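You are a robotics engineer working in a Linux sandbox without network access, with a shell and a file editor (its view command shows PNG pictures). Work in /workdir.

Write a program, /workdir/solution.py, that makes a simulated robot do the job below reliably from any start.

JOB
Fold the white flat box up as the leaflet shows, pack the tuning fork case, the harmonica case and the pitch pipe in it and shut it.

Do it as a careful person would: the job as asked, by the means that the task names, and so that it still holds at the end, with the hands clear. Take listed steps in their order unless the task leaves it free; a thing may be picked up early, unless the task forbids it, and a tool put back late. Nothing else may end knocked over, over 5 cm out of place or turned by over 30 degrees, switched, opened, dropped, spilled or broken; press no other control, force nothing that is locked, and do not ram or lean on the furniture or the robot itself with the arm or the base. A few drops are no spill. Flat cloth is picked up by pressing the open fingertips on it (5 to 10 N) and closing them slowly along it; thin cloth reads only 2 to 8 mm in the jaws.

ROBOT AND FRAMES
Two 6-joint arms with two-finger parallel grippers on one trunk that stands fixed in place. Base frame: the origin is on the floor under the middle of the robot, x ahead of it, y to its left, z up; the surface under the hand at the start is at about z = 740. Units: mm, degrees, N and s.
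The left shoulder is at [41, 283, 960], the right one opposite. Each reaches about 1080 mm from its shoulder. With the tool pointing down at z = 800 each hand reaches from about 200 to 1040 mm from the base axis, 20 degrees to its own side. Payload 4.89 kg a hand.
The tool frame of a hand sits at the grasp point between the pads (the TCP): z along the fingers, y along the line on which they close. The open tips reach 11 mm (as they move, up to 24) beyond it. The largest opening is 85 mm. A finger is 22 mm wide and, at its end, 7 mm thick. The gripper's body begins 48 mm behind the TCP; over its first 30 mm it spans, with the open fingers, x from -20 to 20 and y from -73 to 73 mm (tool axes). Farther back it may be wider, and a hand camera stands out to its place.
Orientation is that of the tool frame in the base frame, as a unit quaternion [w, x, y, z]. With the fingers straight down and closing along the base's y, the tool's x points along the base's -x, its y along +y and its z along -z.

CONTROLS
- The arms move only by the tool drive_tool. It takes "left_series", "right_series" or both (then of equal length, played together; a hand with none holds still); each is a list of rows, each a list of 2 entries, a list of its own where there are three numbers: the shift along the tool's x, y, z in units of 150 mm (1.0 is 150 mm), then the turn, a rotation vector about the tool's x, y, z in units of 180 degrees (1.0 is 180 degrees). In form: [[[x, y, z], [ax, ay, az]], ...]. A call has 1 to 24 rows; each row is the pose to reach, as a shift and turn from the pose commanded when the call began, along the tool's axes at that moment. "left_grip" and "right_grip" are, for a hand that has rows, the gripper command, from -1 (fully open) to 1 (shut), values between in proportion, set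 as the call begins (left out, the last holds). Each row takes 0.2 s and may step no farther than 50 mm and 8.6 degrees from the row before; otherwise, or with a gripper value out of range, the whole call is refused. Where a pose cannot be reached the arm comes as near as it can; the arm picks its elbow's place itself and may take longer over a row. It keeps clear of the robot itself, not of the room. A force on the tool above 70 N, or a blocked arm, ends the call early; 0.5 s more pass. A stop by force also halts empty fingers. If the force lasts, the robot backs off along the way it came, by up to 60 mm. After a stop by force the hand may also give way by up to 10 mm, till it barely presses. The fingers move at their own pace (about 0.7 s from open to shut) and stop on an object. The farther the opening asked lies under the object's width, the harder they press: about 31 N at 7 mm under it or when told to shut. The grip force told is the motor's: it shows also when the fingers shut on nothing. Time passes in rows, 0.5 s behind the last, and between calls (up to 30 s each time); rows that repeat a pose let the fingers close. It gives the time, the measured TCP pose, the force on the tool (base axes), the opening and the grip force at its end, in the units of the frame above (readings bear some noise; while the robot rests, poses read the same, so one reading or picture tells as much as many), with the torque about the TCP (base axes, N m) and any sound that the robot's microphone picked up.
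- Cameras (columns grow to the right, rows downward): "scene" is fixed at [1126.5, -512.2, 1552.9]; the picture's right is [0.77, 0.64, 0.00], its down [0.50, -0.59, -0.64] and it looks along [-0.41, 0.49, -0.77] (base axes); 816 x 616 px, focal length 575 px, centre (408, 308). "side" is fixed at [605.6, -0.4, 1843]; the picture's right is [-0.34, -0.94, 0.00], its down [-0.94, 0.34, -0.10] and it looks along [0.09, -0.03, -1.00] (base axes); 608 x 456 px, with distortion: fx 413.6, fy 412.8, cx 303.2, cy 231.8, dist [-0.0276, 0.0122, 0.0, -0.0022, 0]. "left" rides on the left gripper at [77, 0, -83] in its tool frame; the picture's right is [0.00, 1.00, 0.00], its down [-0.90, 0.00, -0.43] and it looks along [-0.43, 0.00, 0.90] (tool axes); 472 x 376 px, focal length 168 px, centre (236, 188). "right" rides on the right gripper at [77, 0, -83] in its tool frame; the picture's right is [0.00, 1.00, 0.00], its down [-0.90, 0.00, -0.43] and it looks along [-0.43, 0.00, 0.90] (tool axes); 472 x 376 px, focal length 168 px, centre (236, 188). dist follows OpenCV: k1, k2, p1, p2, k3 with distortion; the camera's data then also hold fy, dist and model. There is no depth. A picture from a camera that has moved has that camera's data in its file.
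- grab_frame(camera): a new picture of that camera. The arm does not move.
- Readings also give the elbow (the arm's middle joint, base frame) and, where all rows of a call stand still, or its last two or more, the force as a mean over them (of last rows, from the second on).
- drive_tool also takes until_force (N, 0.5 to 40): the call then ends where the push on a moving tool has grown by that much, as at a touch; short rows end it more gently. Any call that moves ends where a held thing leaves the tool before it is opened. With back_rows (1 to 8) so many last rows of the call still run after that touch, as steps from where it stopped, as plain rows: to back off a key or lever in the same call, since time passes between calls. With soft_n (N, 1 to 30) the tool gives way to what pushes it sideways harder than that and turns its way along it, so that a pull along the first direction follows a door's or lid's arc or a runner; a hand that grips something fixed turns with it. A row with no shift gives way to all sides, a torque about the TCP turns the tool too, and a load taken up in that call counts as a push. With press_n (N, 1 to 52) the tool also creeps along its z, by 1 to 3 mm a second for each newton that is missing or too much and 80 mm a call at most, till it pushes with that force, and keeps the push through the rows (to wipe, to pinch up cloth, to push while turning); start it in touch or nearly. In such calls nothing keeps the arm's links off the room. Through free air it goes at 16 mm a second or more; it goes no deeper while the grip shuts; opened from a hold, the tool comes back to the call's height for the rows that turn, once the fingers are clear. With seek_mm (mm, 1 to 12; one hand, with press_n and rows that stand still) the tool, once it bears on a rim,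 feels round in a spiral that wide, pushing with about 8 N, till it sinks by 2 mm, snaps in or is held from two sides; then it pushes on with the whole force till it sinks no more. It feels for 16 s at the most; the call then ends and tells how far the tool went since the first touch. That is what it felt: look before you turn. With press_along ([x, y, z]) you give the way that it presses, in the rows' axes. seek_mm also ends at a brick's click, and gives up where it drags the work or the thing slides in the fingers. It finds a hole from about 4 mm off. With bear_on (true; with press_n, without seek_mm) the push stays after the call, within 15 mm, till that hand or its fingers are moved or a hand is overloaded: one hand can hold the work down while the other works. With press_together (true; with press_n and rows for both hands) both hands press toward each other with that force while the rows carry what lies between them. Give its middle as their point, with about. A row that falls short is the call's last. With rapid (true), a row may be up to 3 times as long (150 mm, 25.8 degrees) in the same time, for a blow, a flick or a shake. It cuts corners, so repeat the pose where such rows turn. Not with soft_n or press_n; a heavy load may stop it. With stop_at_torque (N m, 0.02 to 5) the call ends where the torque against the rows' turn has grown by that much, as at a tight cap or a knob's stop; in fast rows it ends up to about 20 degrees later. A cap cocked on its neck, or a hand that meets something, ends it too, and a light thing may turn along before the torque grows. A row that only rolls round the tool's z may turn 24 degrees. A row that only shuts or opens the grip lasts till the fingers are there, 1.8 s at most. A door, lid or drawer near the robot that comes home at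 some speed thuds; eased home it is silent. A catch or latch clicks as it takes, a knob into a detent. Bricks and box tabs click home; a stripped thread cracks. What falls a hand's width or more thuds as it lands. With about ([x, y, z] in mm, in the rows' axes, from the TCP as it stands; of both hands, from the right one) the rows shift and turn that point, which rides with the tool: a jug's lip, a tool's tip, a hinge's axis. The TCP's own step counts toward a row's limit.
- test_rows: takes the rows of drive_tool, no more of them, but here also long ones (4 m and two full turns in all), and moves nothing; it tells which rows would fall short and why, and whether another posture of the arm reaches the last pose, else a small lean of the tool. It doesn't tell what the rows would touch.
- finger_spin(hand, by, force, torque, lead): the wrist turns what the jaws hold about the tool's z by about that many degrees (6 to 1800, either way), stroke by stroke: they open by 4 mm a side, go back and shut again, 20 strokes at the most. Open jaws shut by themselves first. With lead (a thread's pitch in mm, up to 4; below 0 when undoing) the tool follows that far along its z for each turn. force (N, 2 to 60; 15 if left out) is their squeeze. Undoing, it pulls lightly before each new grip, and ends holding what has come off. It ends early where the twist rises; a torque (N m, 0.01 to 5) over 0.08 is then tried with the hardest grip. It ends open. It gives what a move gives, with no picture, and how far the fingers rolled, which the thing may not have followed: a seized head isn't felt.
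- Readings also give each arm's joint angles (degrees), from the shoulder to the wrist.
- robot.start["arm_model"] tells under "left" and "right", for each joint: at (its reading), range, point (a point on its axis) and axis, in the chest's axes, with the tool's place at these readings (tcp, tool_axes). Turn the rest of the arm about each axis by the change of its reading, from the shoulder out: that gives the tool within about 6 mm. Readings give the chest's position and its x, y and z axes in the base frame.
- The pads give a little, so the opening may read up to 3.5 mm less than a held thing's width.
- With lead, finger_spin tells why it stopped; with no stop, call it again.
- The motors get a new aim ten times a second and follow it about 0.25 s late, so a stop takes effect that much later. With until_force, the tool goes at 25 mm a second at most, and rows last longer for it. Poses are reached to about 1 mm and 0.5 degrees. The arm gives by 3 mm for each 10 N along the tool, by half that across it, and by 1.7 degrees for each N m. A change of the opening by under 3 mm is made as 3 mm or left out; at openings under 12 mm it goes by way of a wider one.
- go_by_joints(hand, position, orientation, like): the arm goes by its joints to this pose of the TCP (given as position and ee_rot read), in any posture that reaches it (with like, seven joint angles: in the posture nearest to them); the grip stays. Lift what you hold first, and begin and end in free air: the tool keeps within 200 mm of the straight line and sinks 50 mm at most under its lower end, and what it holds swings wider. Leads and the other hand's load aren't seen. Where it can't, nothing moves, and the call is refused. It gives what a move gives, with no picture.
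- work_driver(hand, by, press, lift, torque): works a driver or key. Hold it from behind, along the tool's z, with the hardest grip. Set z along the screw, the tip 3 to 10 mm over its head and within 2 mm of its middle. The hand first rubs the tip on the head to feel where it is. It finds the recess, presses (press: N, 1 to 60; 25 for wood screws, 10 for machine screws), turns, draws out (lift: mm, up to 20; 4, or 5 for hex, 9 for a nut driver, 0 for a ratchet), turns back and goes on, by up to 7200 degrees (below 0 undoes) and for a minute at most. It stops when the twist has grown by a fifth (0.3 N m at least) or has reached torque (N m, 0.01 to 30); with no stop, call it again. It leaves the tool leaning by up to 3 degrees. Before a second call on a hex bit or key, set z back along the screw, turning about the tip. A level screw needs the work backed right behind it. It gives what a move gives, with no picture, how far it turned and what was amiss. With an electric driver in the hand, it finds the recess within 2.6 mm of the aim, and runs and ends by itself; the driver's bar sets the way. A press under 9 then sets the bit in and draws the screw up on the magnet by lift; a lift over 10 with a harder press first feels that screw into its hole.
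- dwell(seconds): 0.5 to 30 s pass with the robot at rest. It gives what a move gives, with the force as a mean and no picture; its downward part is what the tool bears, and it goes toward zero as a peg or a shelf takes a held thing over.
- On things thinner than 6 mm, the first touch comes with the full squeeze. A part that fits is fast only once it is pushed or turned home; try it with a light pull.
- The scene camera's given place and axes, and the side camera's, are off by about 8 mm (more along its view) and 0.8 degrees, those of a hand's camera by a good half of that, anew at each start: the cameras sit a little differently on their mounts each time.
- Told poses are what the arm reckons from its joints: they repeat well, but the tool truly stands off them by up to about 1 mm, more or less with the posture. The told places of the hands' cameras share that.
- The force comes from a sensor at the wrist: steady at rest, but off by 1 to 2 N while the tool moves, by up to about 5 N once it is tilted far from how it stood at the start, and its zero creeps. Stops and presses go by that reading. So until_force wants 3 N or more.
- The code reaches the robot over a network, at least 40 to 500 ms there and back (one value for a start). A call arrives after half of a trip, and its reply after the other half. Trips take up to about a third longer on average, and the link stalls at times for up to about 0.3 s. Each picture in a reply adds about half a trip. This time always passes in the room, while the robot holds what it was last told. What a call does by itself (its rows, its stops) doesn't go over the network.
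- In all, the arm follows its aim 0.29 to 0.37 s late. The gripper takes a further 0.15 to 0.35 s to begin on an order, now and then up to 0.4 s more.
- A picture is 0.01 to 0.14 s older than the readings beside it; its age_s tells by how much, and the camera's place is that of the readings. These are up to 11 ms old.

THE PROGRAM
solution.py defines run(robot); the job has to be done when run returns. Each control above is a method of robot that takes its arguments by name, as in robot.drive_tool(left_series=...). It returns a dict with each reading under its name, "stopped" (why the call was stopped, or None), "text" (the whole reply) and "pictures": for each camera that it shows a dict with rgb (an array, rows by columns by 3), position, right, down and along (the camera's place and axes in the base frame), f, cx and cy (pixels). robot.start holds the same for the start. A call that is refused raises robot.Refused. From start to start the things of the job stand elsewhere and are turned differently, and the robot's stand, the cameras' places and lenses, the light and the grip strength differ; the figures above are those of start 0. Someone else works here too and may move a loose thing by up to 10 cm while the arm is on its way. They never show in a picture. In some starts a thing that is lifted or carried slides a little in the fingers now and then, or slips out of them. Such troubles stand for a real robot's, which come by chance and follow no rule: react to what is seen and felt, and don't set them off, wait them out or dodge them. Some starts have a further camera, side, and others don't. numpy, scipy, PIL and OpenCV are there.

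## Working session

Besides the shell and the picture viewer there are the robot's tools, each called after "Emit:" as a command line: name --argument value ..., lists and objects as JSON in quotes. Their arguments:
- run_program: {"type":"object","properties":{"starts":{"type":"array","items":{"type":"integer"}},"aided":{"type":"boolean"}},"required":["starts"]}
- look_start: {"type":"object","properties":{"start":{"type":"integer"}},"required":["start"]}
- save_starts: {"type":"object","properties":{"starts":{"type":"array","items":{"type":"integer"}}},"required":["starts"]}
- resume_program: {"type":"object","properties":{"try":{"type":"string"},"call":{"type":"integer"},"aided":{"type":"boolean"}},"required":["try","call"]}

Start 0 reads:
time: 0.0
left_position: [636.0, 203.2, 983.5]
left_ee_rot: [0.0, 0.0, 1.0, 0.0]
left_ft_force: [0.0, 0.0, 0.0]
left_torque: [0.0, 0.0, 0.0]
left_width: 85.2
left_gripper_force: 0.0
left_joint angles: [8.0, 18.3, 0.0, 92.3, 110.7, 90.0, 8.0]
left_elbow: [191.0, 394.0, 1362.9]
right_position: [636.6, -257.0, 1029.5]
right_ee_rot: [0.0, 0.0, 1.0, 0.0]
right_ft_force: [0.0, 0.0, 0.0]
right_torque: [0.0, 0.0, 0.0]
right_width: 85.2
right_gripper_force: 0.1
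right_joint angles: [2.9, 14.4, 0.0, 90.4, 104.8, 90.0, 2.9]
right_elbow: [164.8, -408.0, 1372.0]
chest position: [-0.0, 0.1, 960.1]
chest axes: [[1.0, -0.0002, 0.0], [0.0002, 1.0, 0.0], [0.0, 0.0, 1.0]]
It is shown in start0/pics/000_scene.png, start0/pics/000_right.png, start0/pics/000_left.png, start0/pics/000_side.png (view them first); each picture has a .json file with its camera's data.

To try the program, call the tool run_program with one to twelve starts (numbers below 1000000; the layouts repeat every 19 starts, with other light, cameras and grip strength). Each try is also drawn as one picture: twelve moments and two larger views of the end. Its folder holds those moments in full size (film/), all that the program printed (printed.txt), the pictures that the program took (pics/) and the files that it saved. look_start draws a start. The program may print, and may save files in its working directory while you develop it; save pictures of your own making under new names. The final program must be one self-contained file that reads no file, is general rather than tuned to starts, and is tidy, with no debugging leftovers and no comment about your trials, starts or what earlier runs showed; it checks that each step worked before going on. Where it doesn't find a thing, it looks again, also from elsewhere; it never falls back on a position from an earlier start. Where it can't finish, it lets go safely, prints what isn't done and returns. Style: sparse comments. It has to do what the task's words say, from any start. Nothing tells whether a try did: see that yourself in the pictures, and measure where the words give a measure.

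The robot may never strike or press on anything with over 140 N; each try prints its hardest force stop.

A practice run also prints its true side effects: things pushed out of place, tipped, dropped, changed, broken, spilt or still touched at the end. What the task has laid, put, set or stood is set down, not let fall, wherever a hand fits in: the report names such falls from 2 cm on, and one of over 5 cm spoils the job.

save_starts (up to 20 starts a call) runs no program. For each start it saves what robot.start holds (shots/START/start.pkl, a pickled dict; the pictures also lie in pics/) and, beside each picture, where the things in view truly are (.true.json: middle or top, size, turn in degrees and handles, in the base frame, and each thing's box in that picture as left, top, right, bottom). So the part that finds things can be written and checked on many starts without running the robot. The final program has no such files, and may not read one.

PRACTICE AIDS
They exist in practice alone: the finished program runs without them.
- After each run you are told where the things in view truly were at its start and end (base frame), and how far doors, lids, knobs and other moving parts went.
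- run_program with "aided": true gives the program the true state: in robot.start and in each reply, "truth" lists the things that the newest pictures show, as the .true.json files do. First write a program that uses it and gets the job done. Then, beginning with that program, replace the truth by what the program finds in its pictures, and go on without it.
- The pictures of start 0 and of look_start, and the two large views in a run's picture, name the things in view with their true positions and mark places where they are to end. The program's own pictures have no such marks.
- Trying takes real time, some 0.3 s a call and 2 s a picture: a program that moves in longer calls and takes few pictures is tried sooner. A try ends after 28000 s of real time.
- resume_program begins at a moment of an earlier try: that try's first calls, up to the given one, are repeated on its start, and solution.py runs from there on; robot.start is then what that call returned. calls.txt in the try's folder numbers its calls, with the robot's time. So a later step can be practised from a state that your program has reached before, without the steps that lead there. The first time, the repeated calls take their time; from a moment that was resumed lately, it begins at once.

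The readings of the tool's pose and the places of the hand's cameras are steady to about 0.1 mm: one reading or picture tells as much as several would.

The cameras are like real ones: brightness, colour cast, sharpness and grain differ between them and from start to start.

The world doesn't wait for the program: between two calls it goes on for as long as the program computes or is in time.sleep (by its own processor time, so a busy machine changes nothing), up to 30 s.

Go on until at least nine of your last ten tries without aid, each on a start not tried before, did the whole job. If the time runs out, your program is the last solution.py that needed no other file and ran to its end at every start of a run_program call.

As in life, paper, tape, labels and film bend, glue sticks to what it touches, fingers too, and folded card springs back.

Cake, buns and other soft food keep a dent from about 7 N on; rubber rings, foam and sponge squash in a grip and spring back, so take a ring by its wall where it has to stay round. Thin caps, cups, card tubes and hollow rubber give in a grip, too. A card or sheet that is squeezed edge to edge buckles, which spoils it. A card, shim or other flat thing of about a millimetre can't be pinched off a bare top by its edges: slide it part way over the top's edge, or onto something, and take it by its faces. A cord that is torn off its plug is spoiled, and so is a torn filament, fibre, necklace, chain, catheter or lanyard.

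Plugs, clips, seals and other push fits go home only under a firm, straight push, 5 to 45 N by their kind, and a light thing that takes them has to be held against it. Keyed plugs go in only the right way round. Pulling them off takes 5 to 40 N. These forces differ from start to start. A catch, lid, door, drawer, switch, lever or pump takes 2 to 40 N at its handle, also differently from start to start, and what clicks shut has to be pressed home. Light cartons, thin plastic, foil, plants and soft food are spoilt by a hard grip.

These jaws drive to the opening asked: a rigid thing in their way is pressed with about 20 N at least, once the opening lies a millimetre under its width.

```bash
cd /workdir && ls -laR . | head -50 && for f in start0/pics/*.json; do echo $f; cat $f; echo; done; nproc; free -g; python3 --version
```

```text
.:
total 16
drwxr-xr-x  4 agent agent 4096 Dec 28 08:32 .
drwxr-xr-x 22 root  root  4096 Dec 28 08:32 ..
drwxr-xr-x  2 agent agent 4096 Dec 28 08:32 pics
drwxr-xr-x  3 agent agent 4096 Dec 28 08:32 start0

./pics:
total 8
drwxr-xr-x 2 agent agent 4096 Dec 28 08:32 .
drwxr-xr-x 4 agent agent 4096 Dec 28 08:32 ..

./start0:
total 12
drwxr-xr-x 3 agent agent 4096 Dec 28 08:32 .
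drwxr-xr-x 4 agent agent 4096 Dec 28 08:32 ..
drwxr-xr-x 2 agent agent 4096 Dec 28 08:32 pics

./start0/pics:
total 1504
drwxr-xr-x 2 agent agent   4096 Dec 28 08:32 .
drwxr-xr-x 3 agent agent   4096 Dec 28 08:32 ..
-rw-r--r-- 1 agent agent    193 Jan  1  1970 000_left.json
-rw-r--r-- 1 agent agent 233480 Jan  1  1970 000_left.png
-rw-r--r-- 1 agent agent    191 Jan  1  1970 000_right.json
-rw-r--r-- 1 agent agent 264491 Jan  1  1970 000_right.png
-rw-r--r-- 1 agent agent    195 Jan  1  1970 000_scene.json
-rw-r--r-- 1 agent agent 634107 Jan  1  1970 000_scene.png
-rw-r--r-- 1 agent agent    270 Jan  1  1970 000_side.json
-rw-r--r-- 1 agent agent 376429 Jan  1  1970 000_side.png
start0/pics/000_left.json
{"position": [558.7, 203.6, 1066.2], "right": [0.0019, 1.0, 0.0017], "down": [0.9025, -0.0024, 0.4307], "along": [0.4307, 0.0008, -0.9025], "f": 168.2, "cx": 236.0, "cy": 188.0, "age_s": 0.121}
start0/pics/000_right.json
{"position": [559.1, -256.5, 1112.7], "right": [0.0012, 1.0, 0.0016], "down": [0.903, -0.0019, 0.4297], "along": [0.4297, 0.001, -0.903], "f": 168.2, "cx": 236.0, "cy": 188.0, "age_s": 0.101}
start0/pics/000_scene.json
{"position": [1126.5, -512.2, 1552.9], "right": [0.766, 0.6428, 0.0], "down": [0.4961, -0.5911, -0.636], "along": [-0.4088, 0.4871, -0.7717], "f": 575.0, "cx": 408.0, "cy": 308.0, "age_s": 0.105}
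start0/pics/000_side.json
{"position": [605.6, -0.4, 1843.0], "right": [-0.342, -0.9397, 0.0], "down": [-0.9353, 0.3404, -0.096], "along": [0.0902, -0.0328, -0.9954], "f": 413.6, "cx": 303.2, "cy": 231.8, "fy": 412.8, "dist": [-0.0276, 0.0122, 0.0, -0.0022, 0], "model": "radial", "age_s": 0.095}
2
               total        used        free      shared  buff/cache   available
Mem:               3           0           3           0           0           3
Swap:              0           0           0
Python 3.13.15
```

View /workdir/start0/pics/000_scene.png

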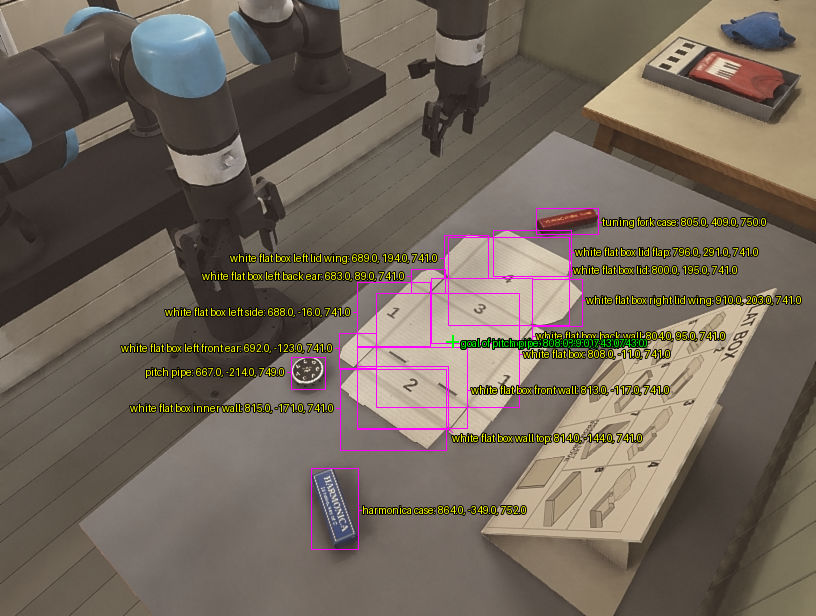

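View /workdir/start0/pics/000_right.png

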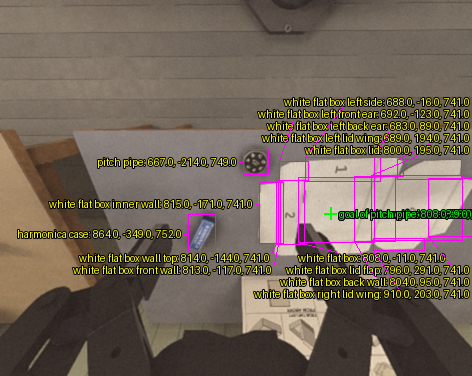

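View /workdir/start0/pics/000_left.png

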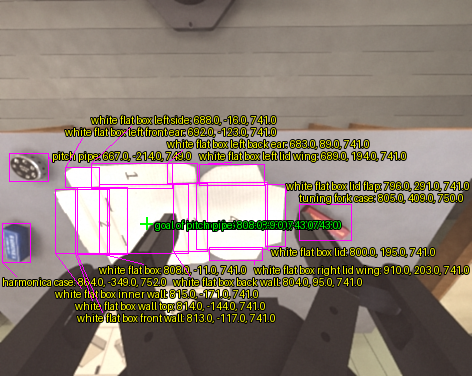

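View /workdir/start0/pics/000_side.png

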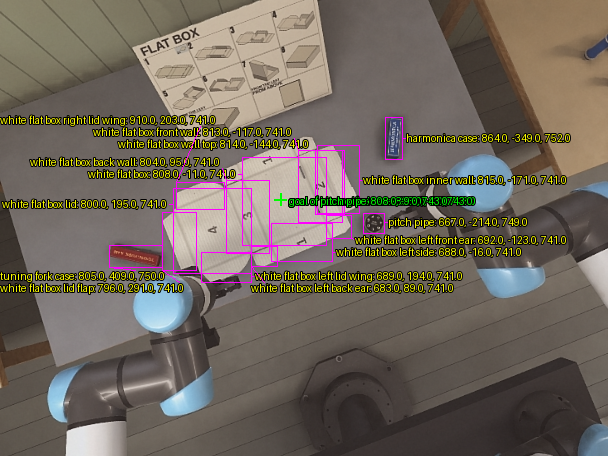

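Emit:
save_starts --starts '[0,1,2,3,4,5,6,7,8,9,10,11,12,13,14,15,16,17,18]'

```text
shots/0: start.pkl, pics/000_scene.true.json, pics/000_right.true.json, pics/000_left.true.json, pics/000_side.true.json
shots/1: start.pkl, pics/000_scene.true.json, pics/000_right.true.json, pics/000_left.true.json, pics/000_side.true.json
shots/2: start.pkl, pics/000_scene.true.json, pics/000_right.true.json, pics/000_left.true.json, pics/000_side.true.json
shots/3: start.pkl, pics/000_scene.true.json, pics/000_right.true.json, pics/000_left.true.json, pics/000_side.true.json
shots/4: start.pkl, pics/000_scene.true.json, pics/000_right.true.json, pics/000_left.true.json, pics/000_side.true.json
shots/5: start.pkl, pics/000_scene.true.json, pics/000_right.true.json, pics/000_left.true.json, pics/000_side.true.json
shots/6: start.pkl, pics/000_scene.true.json, pics/000_right.true.json, pics/000_left.true.json, pics/000_side.true.json
shots/7: start.pkl, pics/000_scene.true.json, pics/000_right.true.json, pics/000_left.true.json, pics/000_side.true.json
shots/8: start.pkl, pics/000_scene.true.json, pics/000_right.true.json, pics/000_left.true.json, pics/000_side.true.json
shots/9: start.pkl, pics/000_scene.true.json, pics/000_right.true.json, pics/000_left.true.json, pics/000_side.true.json
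shots/10: start.pkl, pics/000_scene.true.json, pics/000_right.true.json, pics/000_left.true.json, pics/000_side.true.json
shots/11: start.pkl, pics/000_scene.true.json, pics/000_right.true.json, pics/000_left.true.json, pics/000_side.true.json
shots/12: start.pkl, pics/000_scene.true.json, pics/000_right.true.json, pics/000_left.true.json, pics/000_side.true.json
shots/13: start.pkl, pics/000_scene.true.json, pics/000_right.true.json, pics/000_left.true.json, pics/000_side.true.json
shots/14: start.pkl, pics/000_scene.true.json, pics/000_right.true.json, pics/000_left.true.json, pics/000_side.true.json
shots/15: start.pkl, pics/000_scene.true.json, pics/000_right.true.json, pics/000_left.true.json, pics/000_side.true.json
shots/16: start.pkl, pics/000_scene.true.json, pics/000_right.true.json, pics/000_left.true.json, pics/000_side.true.json
shots/17: start.pkl, pics/000_scene.true.json, pics/000_right.true.json, pics/000_left.true.json, pics/000_side.true.json
shots/18: start.pkl, pics/000_scene.true.json, pics/000_right.true.json, pics/000_left.true.json, pics/000_side.true.json
```

```bash
cd /workdir && ls shots/0 shots/0/pics && cat shots/0/pics/000_scene.true.json; python3 -c "
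import pickle
d=pickle.load(open('shots/0/start.pkl','rb'))
for k,v in d.items():
    if k=='pictures':
        for c,p in v.items(): print(c,{a:(b.shape if hasattr(b,'shape') and b.ndim>1 else b) for a,b in p.items()})
    else: print(k,v)
"; pip list 2>/dev/null
```

```text
shots/0:
pics
start.pkl

shots/0/pics:
000_left.json
000_left.png
000_left.true.json
000_right.json
000_right.png
000_right.true.json
000_scene.json
000_scene.png
000_scene.true.json
000_side.json
000_side.png
000_side.true.json
{"time_s": 0.0, "things": [{"name": "white flat box", "centre": [808.0, -11.0, 741.0], "size": [193.0, 163.0, 3.0], "yaw": 2.0, "tilt": 0, "foot_top_z": [740.0, 743.0], "box": [376, 293, 519, 407]}, {"name": "tuning fork case", "centre": [805.0, 409.0, 750.0], "size": [132.0, 30.0, 20.0], "yaw": 58.0, "tilt": 0, "foot_top_z": [740.0, 760.0], "box": [536, 208, 598, 234]}, {"name": "white flat box inside", "top": [808.0, -9.0, 743.0], "size": [166.0, 126.0], "yaw": 2.0}, {"name": "harmonica case", "centre": [864.0, -349.0, 752.0], "size": [108.0, 34.0, 24.0], "yaw": -27.0, "tilt": 0, "foot_top_z": [740.0, 764.0], "box": [311, 468, 358, 549]}, {"name": "pitch pipe", "centre": [667.0, -214.0, 749.0], "size": [54.0, 54.0, 18.0], "yaw": 57.0, "tilt": 0, "foot_top_z": [740.0, 758.0], "box": [291, 357, 325, 389]}, {"name": "white flat box left lid wing", "centre": [689.0, 194.0, 741.0], "handles": [[675.0, 204.0, 741.0]], "moves": "turns", "axis": [-0.04, 1.0, 0.0], "pivot": [708.0, 191.0, 741.0], "now": 0.0, "shut_open": [90.0, 0.0], "box": [444, 235, 488, 278]}, {"name": "white flat box left back ear", "centre": [683.0, 89.0, 741.0], "handles": [[692.0, 110.0, 741.0]], "moves": "turns", "axis": [1.0, 0.04, 0.0], "pivot": [684.0, 62.0, 741.0], "now": 0.0, "shut_open": [90.0, 0.0],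 "box": [411, 269, 445, 293]}, {"name": "white flat box lid", "centre": [800.0, 195.0, 741.0], "moves": "turns", "axis": [1.0, 0.04, 0.0], "pivot": [803.0, 118.0, 741.0], "now": 0.0, "shut_open": [90.0, 0.0], "box": [448, 237, 569, 325]}, {"name": "white flat box lid flap", "centre": [796.0, 291.0, 741.0], "handles": [[795.0, 303.0, 741.0]], "moves": "turns", "axis": [1.0, 0.04, 0.0], "pivot": [796.0, 271.0, 741.0], "now": 0.0, "shut_open": [90.0, 0.0], "box": [493, 230, 571, 276]}, {"name": "white flat box back wall", "centre": [804.0, 95.0, 741.0], "moves": "turns", "axis": [1.0, 0.04, 0.0], "pivot": [805.0, 70.0, 741.0], "now": -0.0, "shut_open": [90.0, 0.0], "box": [431, 278, 532, 343]}, {"name": "white flat box left front ear", "centre": [692.0, -123.0, 741.0], "handles": [[703.0, -146.0, 741.0]], "moves": "turns", "axis": [-1.0, -0.04, 0.0], "pivot": [690.0, -94.0, 741.0], "now": -0.0, "shut_open": [90.0, 0.0], "box": [339, 333, 376, 368]}, {"name": "white flat box left side", "centre": [688.0, -16.0, 741.0], "moves": "turns", "axis": [-0.04, 1.0, 0.0], "pivot": [712.0, -15.0, 741.0], "now": 0.0, "shut_open": [90.0, 0.0], "box": [357, 282, 430, 346]}, {"name": "white flat box inner wall", "centre": [815.0, -171.0, 741.0], "handles": [[815.0, -187.0, 741.0]], "moves": "turns", "axis": [-1.0, -0.04, 0.0], "pivot": [814.0, -147.0, 741.0], "now": 0.0, "shut_open": [90.0, 0.0], "box": [340, 369, 446, 450]}, {"name": "white flat box wall top", "centre": [814.0, -144.0, 741.0], "moves": "turns", "axis": [-1.0, -0.04, 0.0], "pivot": [814.0, -141.0, 741.0], "now": -0.0, "shut_open": [90.0, 0.0], "box": [357, 366, 448, 429]}, {"name": "white flat box front wall", "centre": [813.0, -117.0, 741.0], "moves": "turns", "axis": [-1.0, -0.04, 0.0], "pivot": [812.0, -93.0, 741.0], "now":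 -0.0, "shut_open": [90.0, 0.0], "box": [357, 347, 467, 428]}, {"name": "white flat box right lid wing", "centre": [910.0, 203.0, 741.0], "handles": [[923.0, 214.0, 741.0]], "moves": "turns", "axis": [0.04, -1.0, 0.0], "pivot": [892.0, 199.0, 741.0], "now": 0.0, "shut_open": [90.0, 0.0], "box": [532, 279, 582, 326]}]}stopped None
text time: 0.0
left_position: [636.0, 203.2, 983.5]
left_ee_rot: [0.0, 0.0, 1.0, 0.0]
left_ft_force: [0.0, 0.0, 0.0]
left_torque: [0.0, 0.0, 0.0]
left_width: 85.2
left_gripper_force: 0.0
left_joint angles: [8.0, 18.3, 0.0, 92.3, 110.7, 90.0, 8.0]
left_elbow: [191.0, 394.0, 1362.9]
right_position: [636.6, -257.0, 1029.5]
right_ee_rot: [0.0, 0.0, 1.0, 0.0]
right_ft_force: [0.0, 0.0, 0.0]
right_torque: [0.0, 0.0, 0.0]
right_width: 85.2
right_gripper_force: 0.1
right_joint angles: [2.9, 14.4, 0.0, 90.4, 104.8, 90.0, 2.9]
right_elbow: [164.8, -408.0, 1372.0]
chest position: [-0.0, 0.1, 960.1]
chest axes: [[1.0, -0.0002, 0.0], [0.0002, 1.0, 0.0], [0.0, 0.0, 1.0]]
time 0.0
left_position [636.0, 203.2, 983.5]
left_ee_rot [0.0, 0.0, 1.0, 0.0]
left_ft_force [0.0, 0.0, 0.0]
left_torque [0.0, 0.0, 0.0]
left_width 85.2
left_gripper_force 0.0
left_joint angles [8.0, 18.3, 0.0, 92.3, 110.7, 90.0, 8.0]
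left_elbow [191.0, 394.0, 1362.9]
right_position [636.6, -257.0, 1029.5]
right_ee_rot [0.0, 0.0, 1.0, 0.0]
right_ft_force [0.0, 0.0, 0.0]
right_torque [0.0, 0.0, 0.0]
right_width 85.2
right_gripper_force 0.1
right_joint angles [2.9, 14.4, 0.0, 90.4, 104.8, 90.0, 2.9]
right_elbow [164.8, -408.0, 1372.0]
chest position [-0.0, 0.1, 960.1]
chest axes [[1.0, -0.0002, 0.0], [0.0002, 1.0, 0.0], [0.0, 0.0, 1.0]]
scene {'position': array([1126.5, -512.2, 1552.9]), 'right': array([0.766 , 0.6428, 0.    ]), 'down': array([ 0.4961, -0.5911, -0.636 ]), 'along': array([-0.4088,  0.4871, -0.7717]), 'f': 575.0, 'cx': 408.0, 'cy': 308.0, 'age_s': 0.105, 'rgb': (616, 816, 3)}
right {'position': array([ 559.1, -256.5, 1112.7]), 'right': array([0.0012, 1.    , 0.0016]), 'down': array([ 0.903 , -0.0019,  0.4297]), 'along': array([ 0.4297,  0.001 , -0.903 ]), 'f': 168.2, 'cx': 236.0, 'cy': 188.0, 'age_s': 0.101, 'rgb': (376, 472, 3)}
left {'position': array([ 558.7,  203.6, 1066.2]), 'right': array([0.0019, 1.    , 0.0017]), 'down': array([ 0.9025, -0.0024,  0.4307]), 'along': array([ 4.307e-01,  8.000e-04, -9.025e-01]), 'f': 168.2, 'cx': 236.0, 'cy': 188.0, 'age_s': 0.121, 'rgb': (376, 472, 3)}
side {'position': array([ 6.056e+02, -4.000e-01,  1.843e+03]), 'right': array([-0.342 , -0.9397,  0.    ]), 'down': array([-0.9353,  0.3404, -0.096 ]), 'along': array([ 0.0902, -0.0328, -0.9954]), 'f': 413.6, 'cx': 303.2, 'cy': 231.8, 'fy': 412.8, 'dist': array([-0.0276,  0.0122,  0.    , -0.0022,  0.    ]), 'model': 'radial', 'age_s': 0.095, 'rgb': (456, 608, 3)}
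arm_model {'left': {'at': [8.01, 18.31, 0.0, 92.34, 110.7, 89.98, 8.0], 'range': [[-170.0, 170.0], [-95.0, 112.0], [0.0, 0.0], [2.0, 164.0], [-66.0, 273.0], [-170.0, 170.0], [-175.0, 175.0]], 'point': [[60.0, 420.0, 0.0], [40.8, 283.3, 0.0], [40.8, 283.3, 0.0], [191.2, 394.5, 403.5], [554.5, 343.3, 265.3], [536.8, 217.6, 265.3], [635.9, 203.6, 165.4]], 'axis': [[0.0, 0.0, -1.0], [0.1394, 0.9902, 0.0], [0.0, 0.0, 0.0], [0.1394, 0.9902, 0.0], [-0.1394, -0.9902, 0.0], [0.9902, -0.1394, 0.0009], [-0.0008, 0.0005, 1.0]], 'slides': [False, False, False, False, False, False, False], 'tcp': [636.0, 203.5, 23.3], 'tool_axes': [[-1.0, 0.0003, -0.0008], [0.0003, 1.0, -0.0005], [0.0008, -0.0005, -1.0]]}, 'right': {'at': [2.9, 14.36, 0.0, 90.44, 104.75, 90.02, 2.86], 'range': [[-170.0, 170.0], [-95.0, 112.0], [0.0, 0.0], [2.0, 164.0], [-66.0, 273.0], [-170.0, 170.0], [-175.0, 175.0]], 'point': [[60.0, -420.0, 0.0], [53.0, -282.2, 0.0], [53.0, -282.2, 0.0], [164.9, -407.7, 411.7], [543.4, -388.5, 311.6], [537.0, -261.6, 311.6], [636.8, -256.6, 211.6]], 'axis': [[0.0, 0.0, 1.0], [-0.0506, 0.9987, 0.0], [0.0, 0.0, 0.0], [-0.0506, 0.9987, 0.0], [0.0506, -0.9987, 0.0], [-0.9987, -0.0506, 0.0007], [-0.0007, -0.0005, -1.0]], 'slides': [False, False, False, False, False, False, False], 'tcp': [636.7, -256.7, 69.5], 'tool_axes': [[-1.0, -0.0007, 0.0007], [-0.0007, 1.0, -0.0005], [-0.0007, -0.0005, -1.0]]}}
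```

View /workdir/shots/0/pics/000_scene.png

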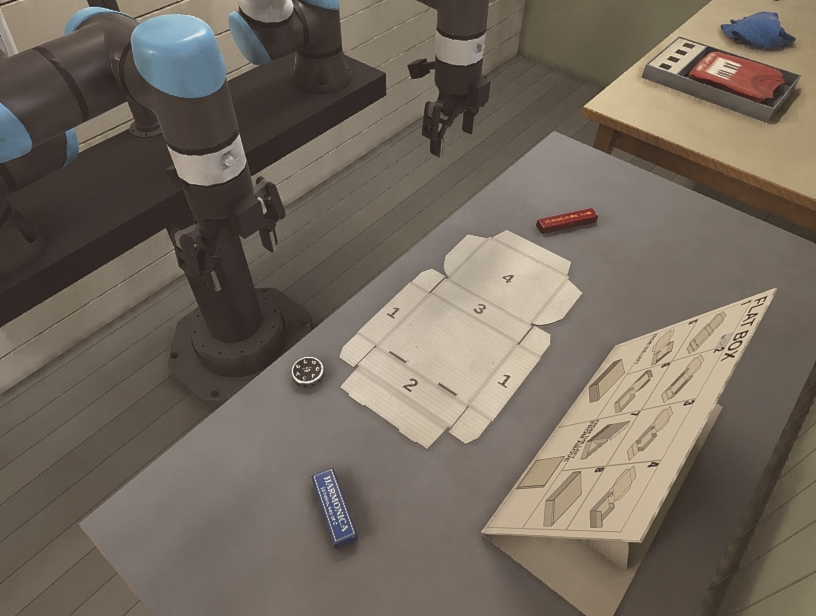

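```bash
cd /workdir && mkdir -p dev && cat > dev/mont.py <<'EOF'
import cv2, numpy as np, sys
def mont(ims, cols, scale=1.0):
    h=max(i.shape[0] for i in ims); w=max(i.shape[1] for i in ims)
    rows=(len(ims)+cols-1)//cols
    M=np.zeros((rows*h,cols*w,3),np.uint8)
    for k,i in enumerate(ims):
        M[(k//cols)*h:(k//cols)*h+i.shape[0],(k%cols)*w:(k%cols)*w+i.shape[1]]=i
    return cv2.resize(M,None,fx=scale,fy=scale,interpolation=cv2.INTER_AREA if scale<1 else cv2.INTER_CUBIC)
EOF
python3 -c "
import sys; sys.path.insert(0,'dev')
from mont import *
ims=[]
for s in range(19):
    i=cv2.imread(f'shots/{s}/pics/000_scene.png'); cv2.putText(i,str(s),(10,50),0,2,(0,255,255),3); ims.append(i)
cv2.imwrite('dev/m1.png',mont(ims[:9],3,0.75)); cv2.imwrite('dev/m2.png',mont(ims[9:],4,0.6))
import json,pickle,os
for s in range(19):
    T={}
    for c in ['scene','left','right','side']:
        p=f'shots/{s}/pics/000_{c}.true.json'
        if os.path.exists(p):
            for t in json.load(open(p))['things']: T[t['name']]=t
    d=pickle.load(open(f'shots/{s}/start.pkl','rb'))
    print(s,list(d['pictures']),d['left_position'],d['right_position'],d['pictures']['scene']['position'],d['chest position'])
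    for n in ['white flat box','white flat box inside','tuning fork case','harmonica case','pitch pipe']:
        t=T.get(n)
        print('   ',n,t and (t.get('centre',t.get('top')),t['size'],t['yaw']))
    print('   ',[n for n in T if not n.startswith('white') and n not in ['tuning fork case','harmonica case','pitch pipe']])
"
```

```text
0 ['scene', 'right', 'left', 'side'] [636.0, 203.2, 983.5] [636.6, -257.0, 1029.5] [1126.5 -512.2 1552.9] [-0.0, 0.1, 960.1]
    white flat box ([808.0, -11.0, 741.0], [193.0, 163.0, 3.0], 2.0)
    white flat box inside ([808.0, -9.0, 743.0], [166.0, 126.0], 2.0)
    tuning fork case ([805.0, 409.0, 750.0], [132.0, 30.0, 20.0], 58.0)
    harmonica case ([864.0, -349.0, 752.0], [108.0, 34.0, 24.0], -27.0)
    pitch pipe ([667.0, -214.0, 749.0], [54.0, 54.0, 18.0], 57.0)
    []
1 ['scene', 'right', 'left', 'side'] [523.3, 200.5, 979.4] [631.2, -302.0, 1031.8] [ 680.   672.6 1551.2] [0.2, 0.0, 960.1]
    white flat box ([793.0, -28.0, 741.0], [193.0, 163.0, 3.0], 26.0)
    white flat box inside ([792.0, -26.0, 743.0], [166.0, 126.0], 26.0)
    tuning fork case ([794.0, 371.0, 750.0], [132.0, 30.0, 20.0], 103.0)
    harmonica case ([737.0, -357.0, 752.0], [108.0, 34.0, 24.0], 173.0)
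    pitch pipe ([1031.0, -286.0, 749.0], [54.0, 54.0, 18.0], -126.0)
    []
2 ['scene', 'right', 'left', 'side'] [641.8, 241.7, 1074.4] [656.7, -279.0, 1003.1] [ 949.6  435.3 1693.1] [-0.0, -0.1, 960.1]
    white flat box ([616.0, 74.0, 741.0], [193.0, 163.0, 3.0], 179.0)
    white flat box inside ([616.0, 72.0, 743.0], [166.0, 126.0], 179.0)
    tuning fork case ([705.0, 345.0, 750.0], [132.0, 30.0, 20.0], 167.0)
    harmonica case ([853.0, -453.0, 752.0], [108.0, 34.0, 24.0], 176.0)
    pitch pipe ([597.0, -407.0, 749.0], [54.0, 54.0, 18.0], 2.0)
    []
3 ['scene', 'right', 'left', 'side'] [615.9, 219.3, 977.1] [690.2, -383.8, 1062.7] [1095.8 -500.6 1543.7] [-0.1, 0.0, 960.0]
    white flat box ([706.0, -64.0, 741.0], [193.0, 163.0, 3.0], 24.0)
    white flat box inside ([705.0, -63.0, 743.0], [166.0, 126.0], 24.0)
    tuning fork case ([860.0, 430.0, 750.0], [132.0, 30.0, 20.0], -72.0)
    harmonica case ([746.0, -302.0, 752.0], [108.0, 34.0, 24.0], 59.0)
    pitch pipe ([854.0, -306.0, 749.0], [54.0, 54.0, 18.0], 55.0)
    []
4 ['scene', 'right', 'left', 'side'] [556.6, 66.1, 1028.0] [529.9, -425.9, 981.1] [ 569.8  709.2 1478. ] [0.2, -0.2, 960.0]
    white flat box ([682.0, -114.0, 741.0], [193.0, 163.0, 3.0], 15.0)
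    white flat box inside ([681.0, -112.0, 743.0], [166.0, 126.0], 15.0)
    tuning fork case ([608.0, 295.0, 750.0], [132.0, 30.0, 20.0], 20.0)
    harmonica case ([605.0, -416.0, 752.0], [108.0, 34.0, 24.0], -155.0)
    pitch pipe ([792.0, -398.0, 749.0], [54.0, 54.0, 18.0], -47.0)
    []
5 ['scene', 'right', 'left', 'side'] [664.1, 289.1, 1068.7] [605.3, -170.7, 1003.5] [ 540.8 -624.8 1539.7] [-0.1, 0.0, 959.9]
    white flat box ([784.0, 138.0, 741.0], [193.0, 163.0, 3.0], 124.0)
    white flat box inside ([782.0, 137.0, 743.0], [166.0, 126.0], 124.0)
    tuning fork case ([601.0, 315.0, 750.0], [132.0, 30.0, 20.0], 117.0)
    harmonica case ([644.0, -291.0, 752.0], [108.0, 34.0, 24.0], -151.0)
    pitch pipe ([845.0, -280.0, 749.0], [54.0, 54.0, 18.0], -23.0)
    []
6 ['scene', 'right', 'left', 'side'] [660.5, 353.2, 1064.1] [591.2, -182.3, 1029.8] [ 258.8  751.3 1488.7] [-0.1, 0.1, 960.1]
    white flat box ([642.0, 105.0, 741.0], [193.0, 163.0, 3.0], 4.0)
    white flat box inside ([642.0, 107.0, 743.0], [166.0, 126.0], 4.0)
    tuning fork case ([675.0, 518.0, 750.0], [132.0, 30.0, 20.0], -69.0)
    harmonica case ([618.0, -307.0, 752.0], [108.0, 34.0, 24.0], -158.0)
    pitch pipe ([906.0, -155.0, 749.0], [54.0, 54.0, 18.0], -155.0)
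    []
7 ['scene', 'right', 'left', 'side'] [531.6, 178.2, 1009.4] [709.5, -373.9, 1026.8] [ 286.4 -406.4 1533.7] [-0.0, 0.1, 960.1]
    white flat box ([736.0, -9.0, 741.0], [193.0, 163.0, 3.0], -14.0)
    white flat box inside ([736.0, -7.0, 743.0], [166.0, 126.0], -14.0)
    tuning fork case ([824.0, 396.0, 750.0], [132.0, 30.0, 20.0], 172.0)
    harmonica case ([831.0, -275.0, 752.0], [108.0, 34.0, 24.0], 70.0)
    pitch pipe ([659.0, -227.0, 749.0], [54.0, 54.0, 18.0], -35.0)
    []
8 ['scene', 'right', 'left', 'side'] [646.3, 229.5, 1077.1] [675.9, -279.5, 1030.6] [ 293.3  821.1 1411.2] [-0.2, -0.0, 960.0]
    white flat box ([752.0, 59.0, 741.0], [193.0, 163.0, 3.0], 50.0)
    white flat box inside ([751.0, 60.0, 743.0], [166.0, 126.0], 50.0)
    tuning fork case ([702.0, 476.0, 750.0], [132.0, 30.0, 20.0], -24.0)
    harmonica case ([621.0, -311.0, 752.0], [108.0, 34.0, 24.0], 69.0)
    pitch pipe ([931.0, -316.0, 749.0], [54.0, 54.0, 18.0], 90.0)
    []
9 ['scene', 'right', 'left', 'side'] [674.7, 369.0, 983.7] [524.6, -196.1, 1076.3] [ 680.8 -643.1 1442.3] [0.0, 0.1, 959.9]
    white flat box ([789.0, 48.0, 741.0], [193.0, 163.0, 3.0], 13.0)
    white flat box inside ([789.0, 50.0, 743.0], [166.0, 126.0], 13.0)
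    tuning fork case ([644.0, 455.0, 750.0], [132.0, 30.0, 20.0], -6.0)
    harmonica case ([750.0, -268.0, 752.0], [108.0, 34.0, 24.0], -18.0)
    pitch pipe ([562.0, -186.0, 749.0], [54.0, 54.0, 18.0], 150.0)
    []
10 ['scene', 'right', 'left', 'side'] [537.1, 160.0, 979.5] [679.5, -385.8, 1037.6] [ 414.9 -920.6 2271.5] [-0.1, 0.0, 959.9]
    white flat box ([649.0, -17.0, 741.0], [193.0, 163.0, 3.0], -15.0)
    white flat box inside ([649.0, -15.0, 743.0], [166.0, 126.0], -15.0)
    tuning fork case ([699.0, 382.0, 750.0], [132.0, 30.0, 20.0], 119.0)
    harmonica case ([569.0, -386.0, 752.0], [108.0, 34.0, 24.0], -131.0)
    pitch pipe ([712.0, -326.0, 749.0], [54.0, 54.0, 18.0], 158.0)
    []
11 ['scene', 'right', 'left', 'side'] [601.0, 128.3, 1031.6] [604.7, -437.7, 1040.2] [ 467.8  682.3 1461.9] [-0.2, -0.0, 959.9]
    white flat box ([626.0, -86.0, 741.0], [193.0, 163.0, 3.0], 7.0)
    white flat box inside ([625.0, -84.0, 743.0], [166.0, 126.0], 7.0)
    tuning fork case ([589.0, 314.0, 750.0], [132.0, 30.0, 20.0], -156.0)
    harmonica case ([631.0, -410.0, 752.0], [108.0, 34.0, 24.0], -2.0)
    pitch pipe ([814.0, -390.0, 749.0], [54.0, 54.0, 18.0], -133.0)
    []
12 ['scene', 'right', 'left', 'side'] [568.1, 192.2, 1049.6] [584.6, -236.9, 974.1] [ 786.  -643.6 1490.8] [0.1, -0.0, 960.1]
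    white flat box ([651.0, 56.0, 741.0], [193.0, 163.0, 3.0], 158.0)
    white flat box inside ([651.0, 54.0, 743.0], [166.0, 126.0], 158.0)
    tuning fork case ([744.0, 345.0, 750.0], [132.0, 30.0, 20.0], -178.0)
    harmonica case ([672.0, -348.0, 752.0], [108.0, 34.0, 24.0], -60.0)
    pitch pipe ([783.0, -339.0, 749.0], [54.0, 54.0, 18.0], -75.0)
    []
13 ['scene', 'right', 'left', 'side'] [648.1, 271.3, 1065.9] [586.5, -331.3, 1062.4] [ 701.5  767.4 1444.7] [0.0, -0.1, 960.0]
    white flat box ([755.0, -45.0, 741.0], [193.0, 163.0, 3.0], 8.0)
    white flat box inside ([755.0, -43.0, 743.0], [166.0, 126.0], 8.0)
    tuning fork case ([769.0, 392.0, 750.0], [132.0, 30.0, 20.0], -100.0)
    harmonica case ([716.0, -313.0, 752.0], [108.0, 34.0, 24.0], -62.0)
    pitch pipe ([832.0, -331.0, 749.0], [54.0, 54.0, 18.0], -161.0)
    []
14 ['scene', 'right', 'left', 'side'] [553.8, 84.7, 1003.8] [519.2, -447.5, 1079.8] [ 572.9 1089.  1663.3] [0.1, 0.1, 960.1]
    white flat box ([728.0, -148.0, 741.0], [193.0, 163.0, 3.0], 33.0)
    white flat box inside ([727.0, -146.0, 743.0], [166.0, 126.0], 33.0)
    tuning fork case ([697.0, 410.0, 750.0], [132.0, 30.0, 20.0], -81.0)
    harmonica case ([692.0, -453.0, 752.0], [108.0, 34.0, 24.0], -82.0)
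    pitch pipe ([859.0, -472.0, 749.0], [54.0, 54.0, 18.0], 59.0)
    []
15 ['scene', 'right', 'left', 'side'] [545.1, 131.9, 1029.2] [556.6, -282.8, 984.5] [ 300.4  692.  1377. ] [-0.1, -0.1, 960.0]
    white flat box ([747.0, -39.0, 741.0], [193.0, 163.0, 3.0], 12.0)
    white flat box inside ([747.0, -38.0, 743.0], [166.0, 126.0], 12.0)
    tuning fork case ([679.0, 365.0, 750.0], [132.0, 30.0, 20.0], 150.0)
    harmonica case ([703.0, -301.0, 752.0], [108.0, 34.0, 24.0], -176.0)
    pitch pipe ([877.0, -372.0, 749.0], [54.0, 54.0, 18.0], -166.0)
    []
16 ['scene', 'right', 'left', 'side'] [596.0, 198.7, 1026.6] [677.3, -360.0, 1018.4] [ 569.6  819.9 1467. ] [0.1, -0.1, 959.9]
    white flat box ([692.0, 88.0, 741.0], [193.0, 163.0, 3.0], -158.0)
    white flat box inside ([693.0, 87.0, 743.0], [166.0, 126.0], -158.0)
    tuning fork case ([834.0, 394.0, 750.0], [132.0, 30.0, 20.0], 114.0)
    harmonica case ([972.0, -353.0, 752.0], [108.0, 34.0, 24.0], -104.0)
    pitch pipe ([803.0, -354.0, 749.0], [54.0, 54.0, 18.0], 147.0)
    []
17 ['scene', 'right', 'left', 'side'] [557.4, 58.1, 1047.6] [668.2, -380.8, 1052.6] [  585.1 -1039.3  1684.1] [0.1, -0.0, 959.9]
    white flat box ([838.0, -138.0, 741.0], [193.0, 163.0, 3.0], 30.0)
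    white flat box inside ([838.0, -137.0, 743.0], [166.0, 126.0], 30.0)
    tuning fork case ([830.0, 258.0, 750.0], [132.0, 30.0, 20.0], 172.0)
    harmonica case ([712.0, -384.0, 752.0], [108.0, 34.0, 24.0], 68.0)
    pitch pipe ([805.0, -430.0, 749.0], [54.0, 54.0, 18.0], 140.0)
    []
18 ['scene', 'right', 'left', 'side'] [568.1, 275.3, 1003.7] [728.0, -326.6, 997.4] [ 351.7 -373.2 1647.5] [-0.1, 0.1, 960.0]
    white flat box ([621.0, 124.0, 741.0], [193.0, 163.0, 3.0], -165.0)
    white flat box inside ([622.0, 123.0, 743.0], [166.0, 126.0], -165.0)
    tuning fork case ([794.0, 427.0, 750.0], [132.0, 30.0, 20.0], 116.0)
    harmonica case ([620.0, -300.0, 752.0], [108.0, 34.0, 24.0], -79.0)
    pitch pipe ([857.0, -231.0, 749.0], [54.0, 54.0, 18.0], -31.0)
    []
```

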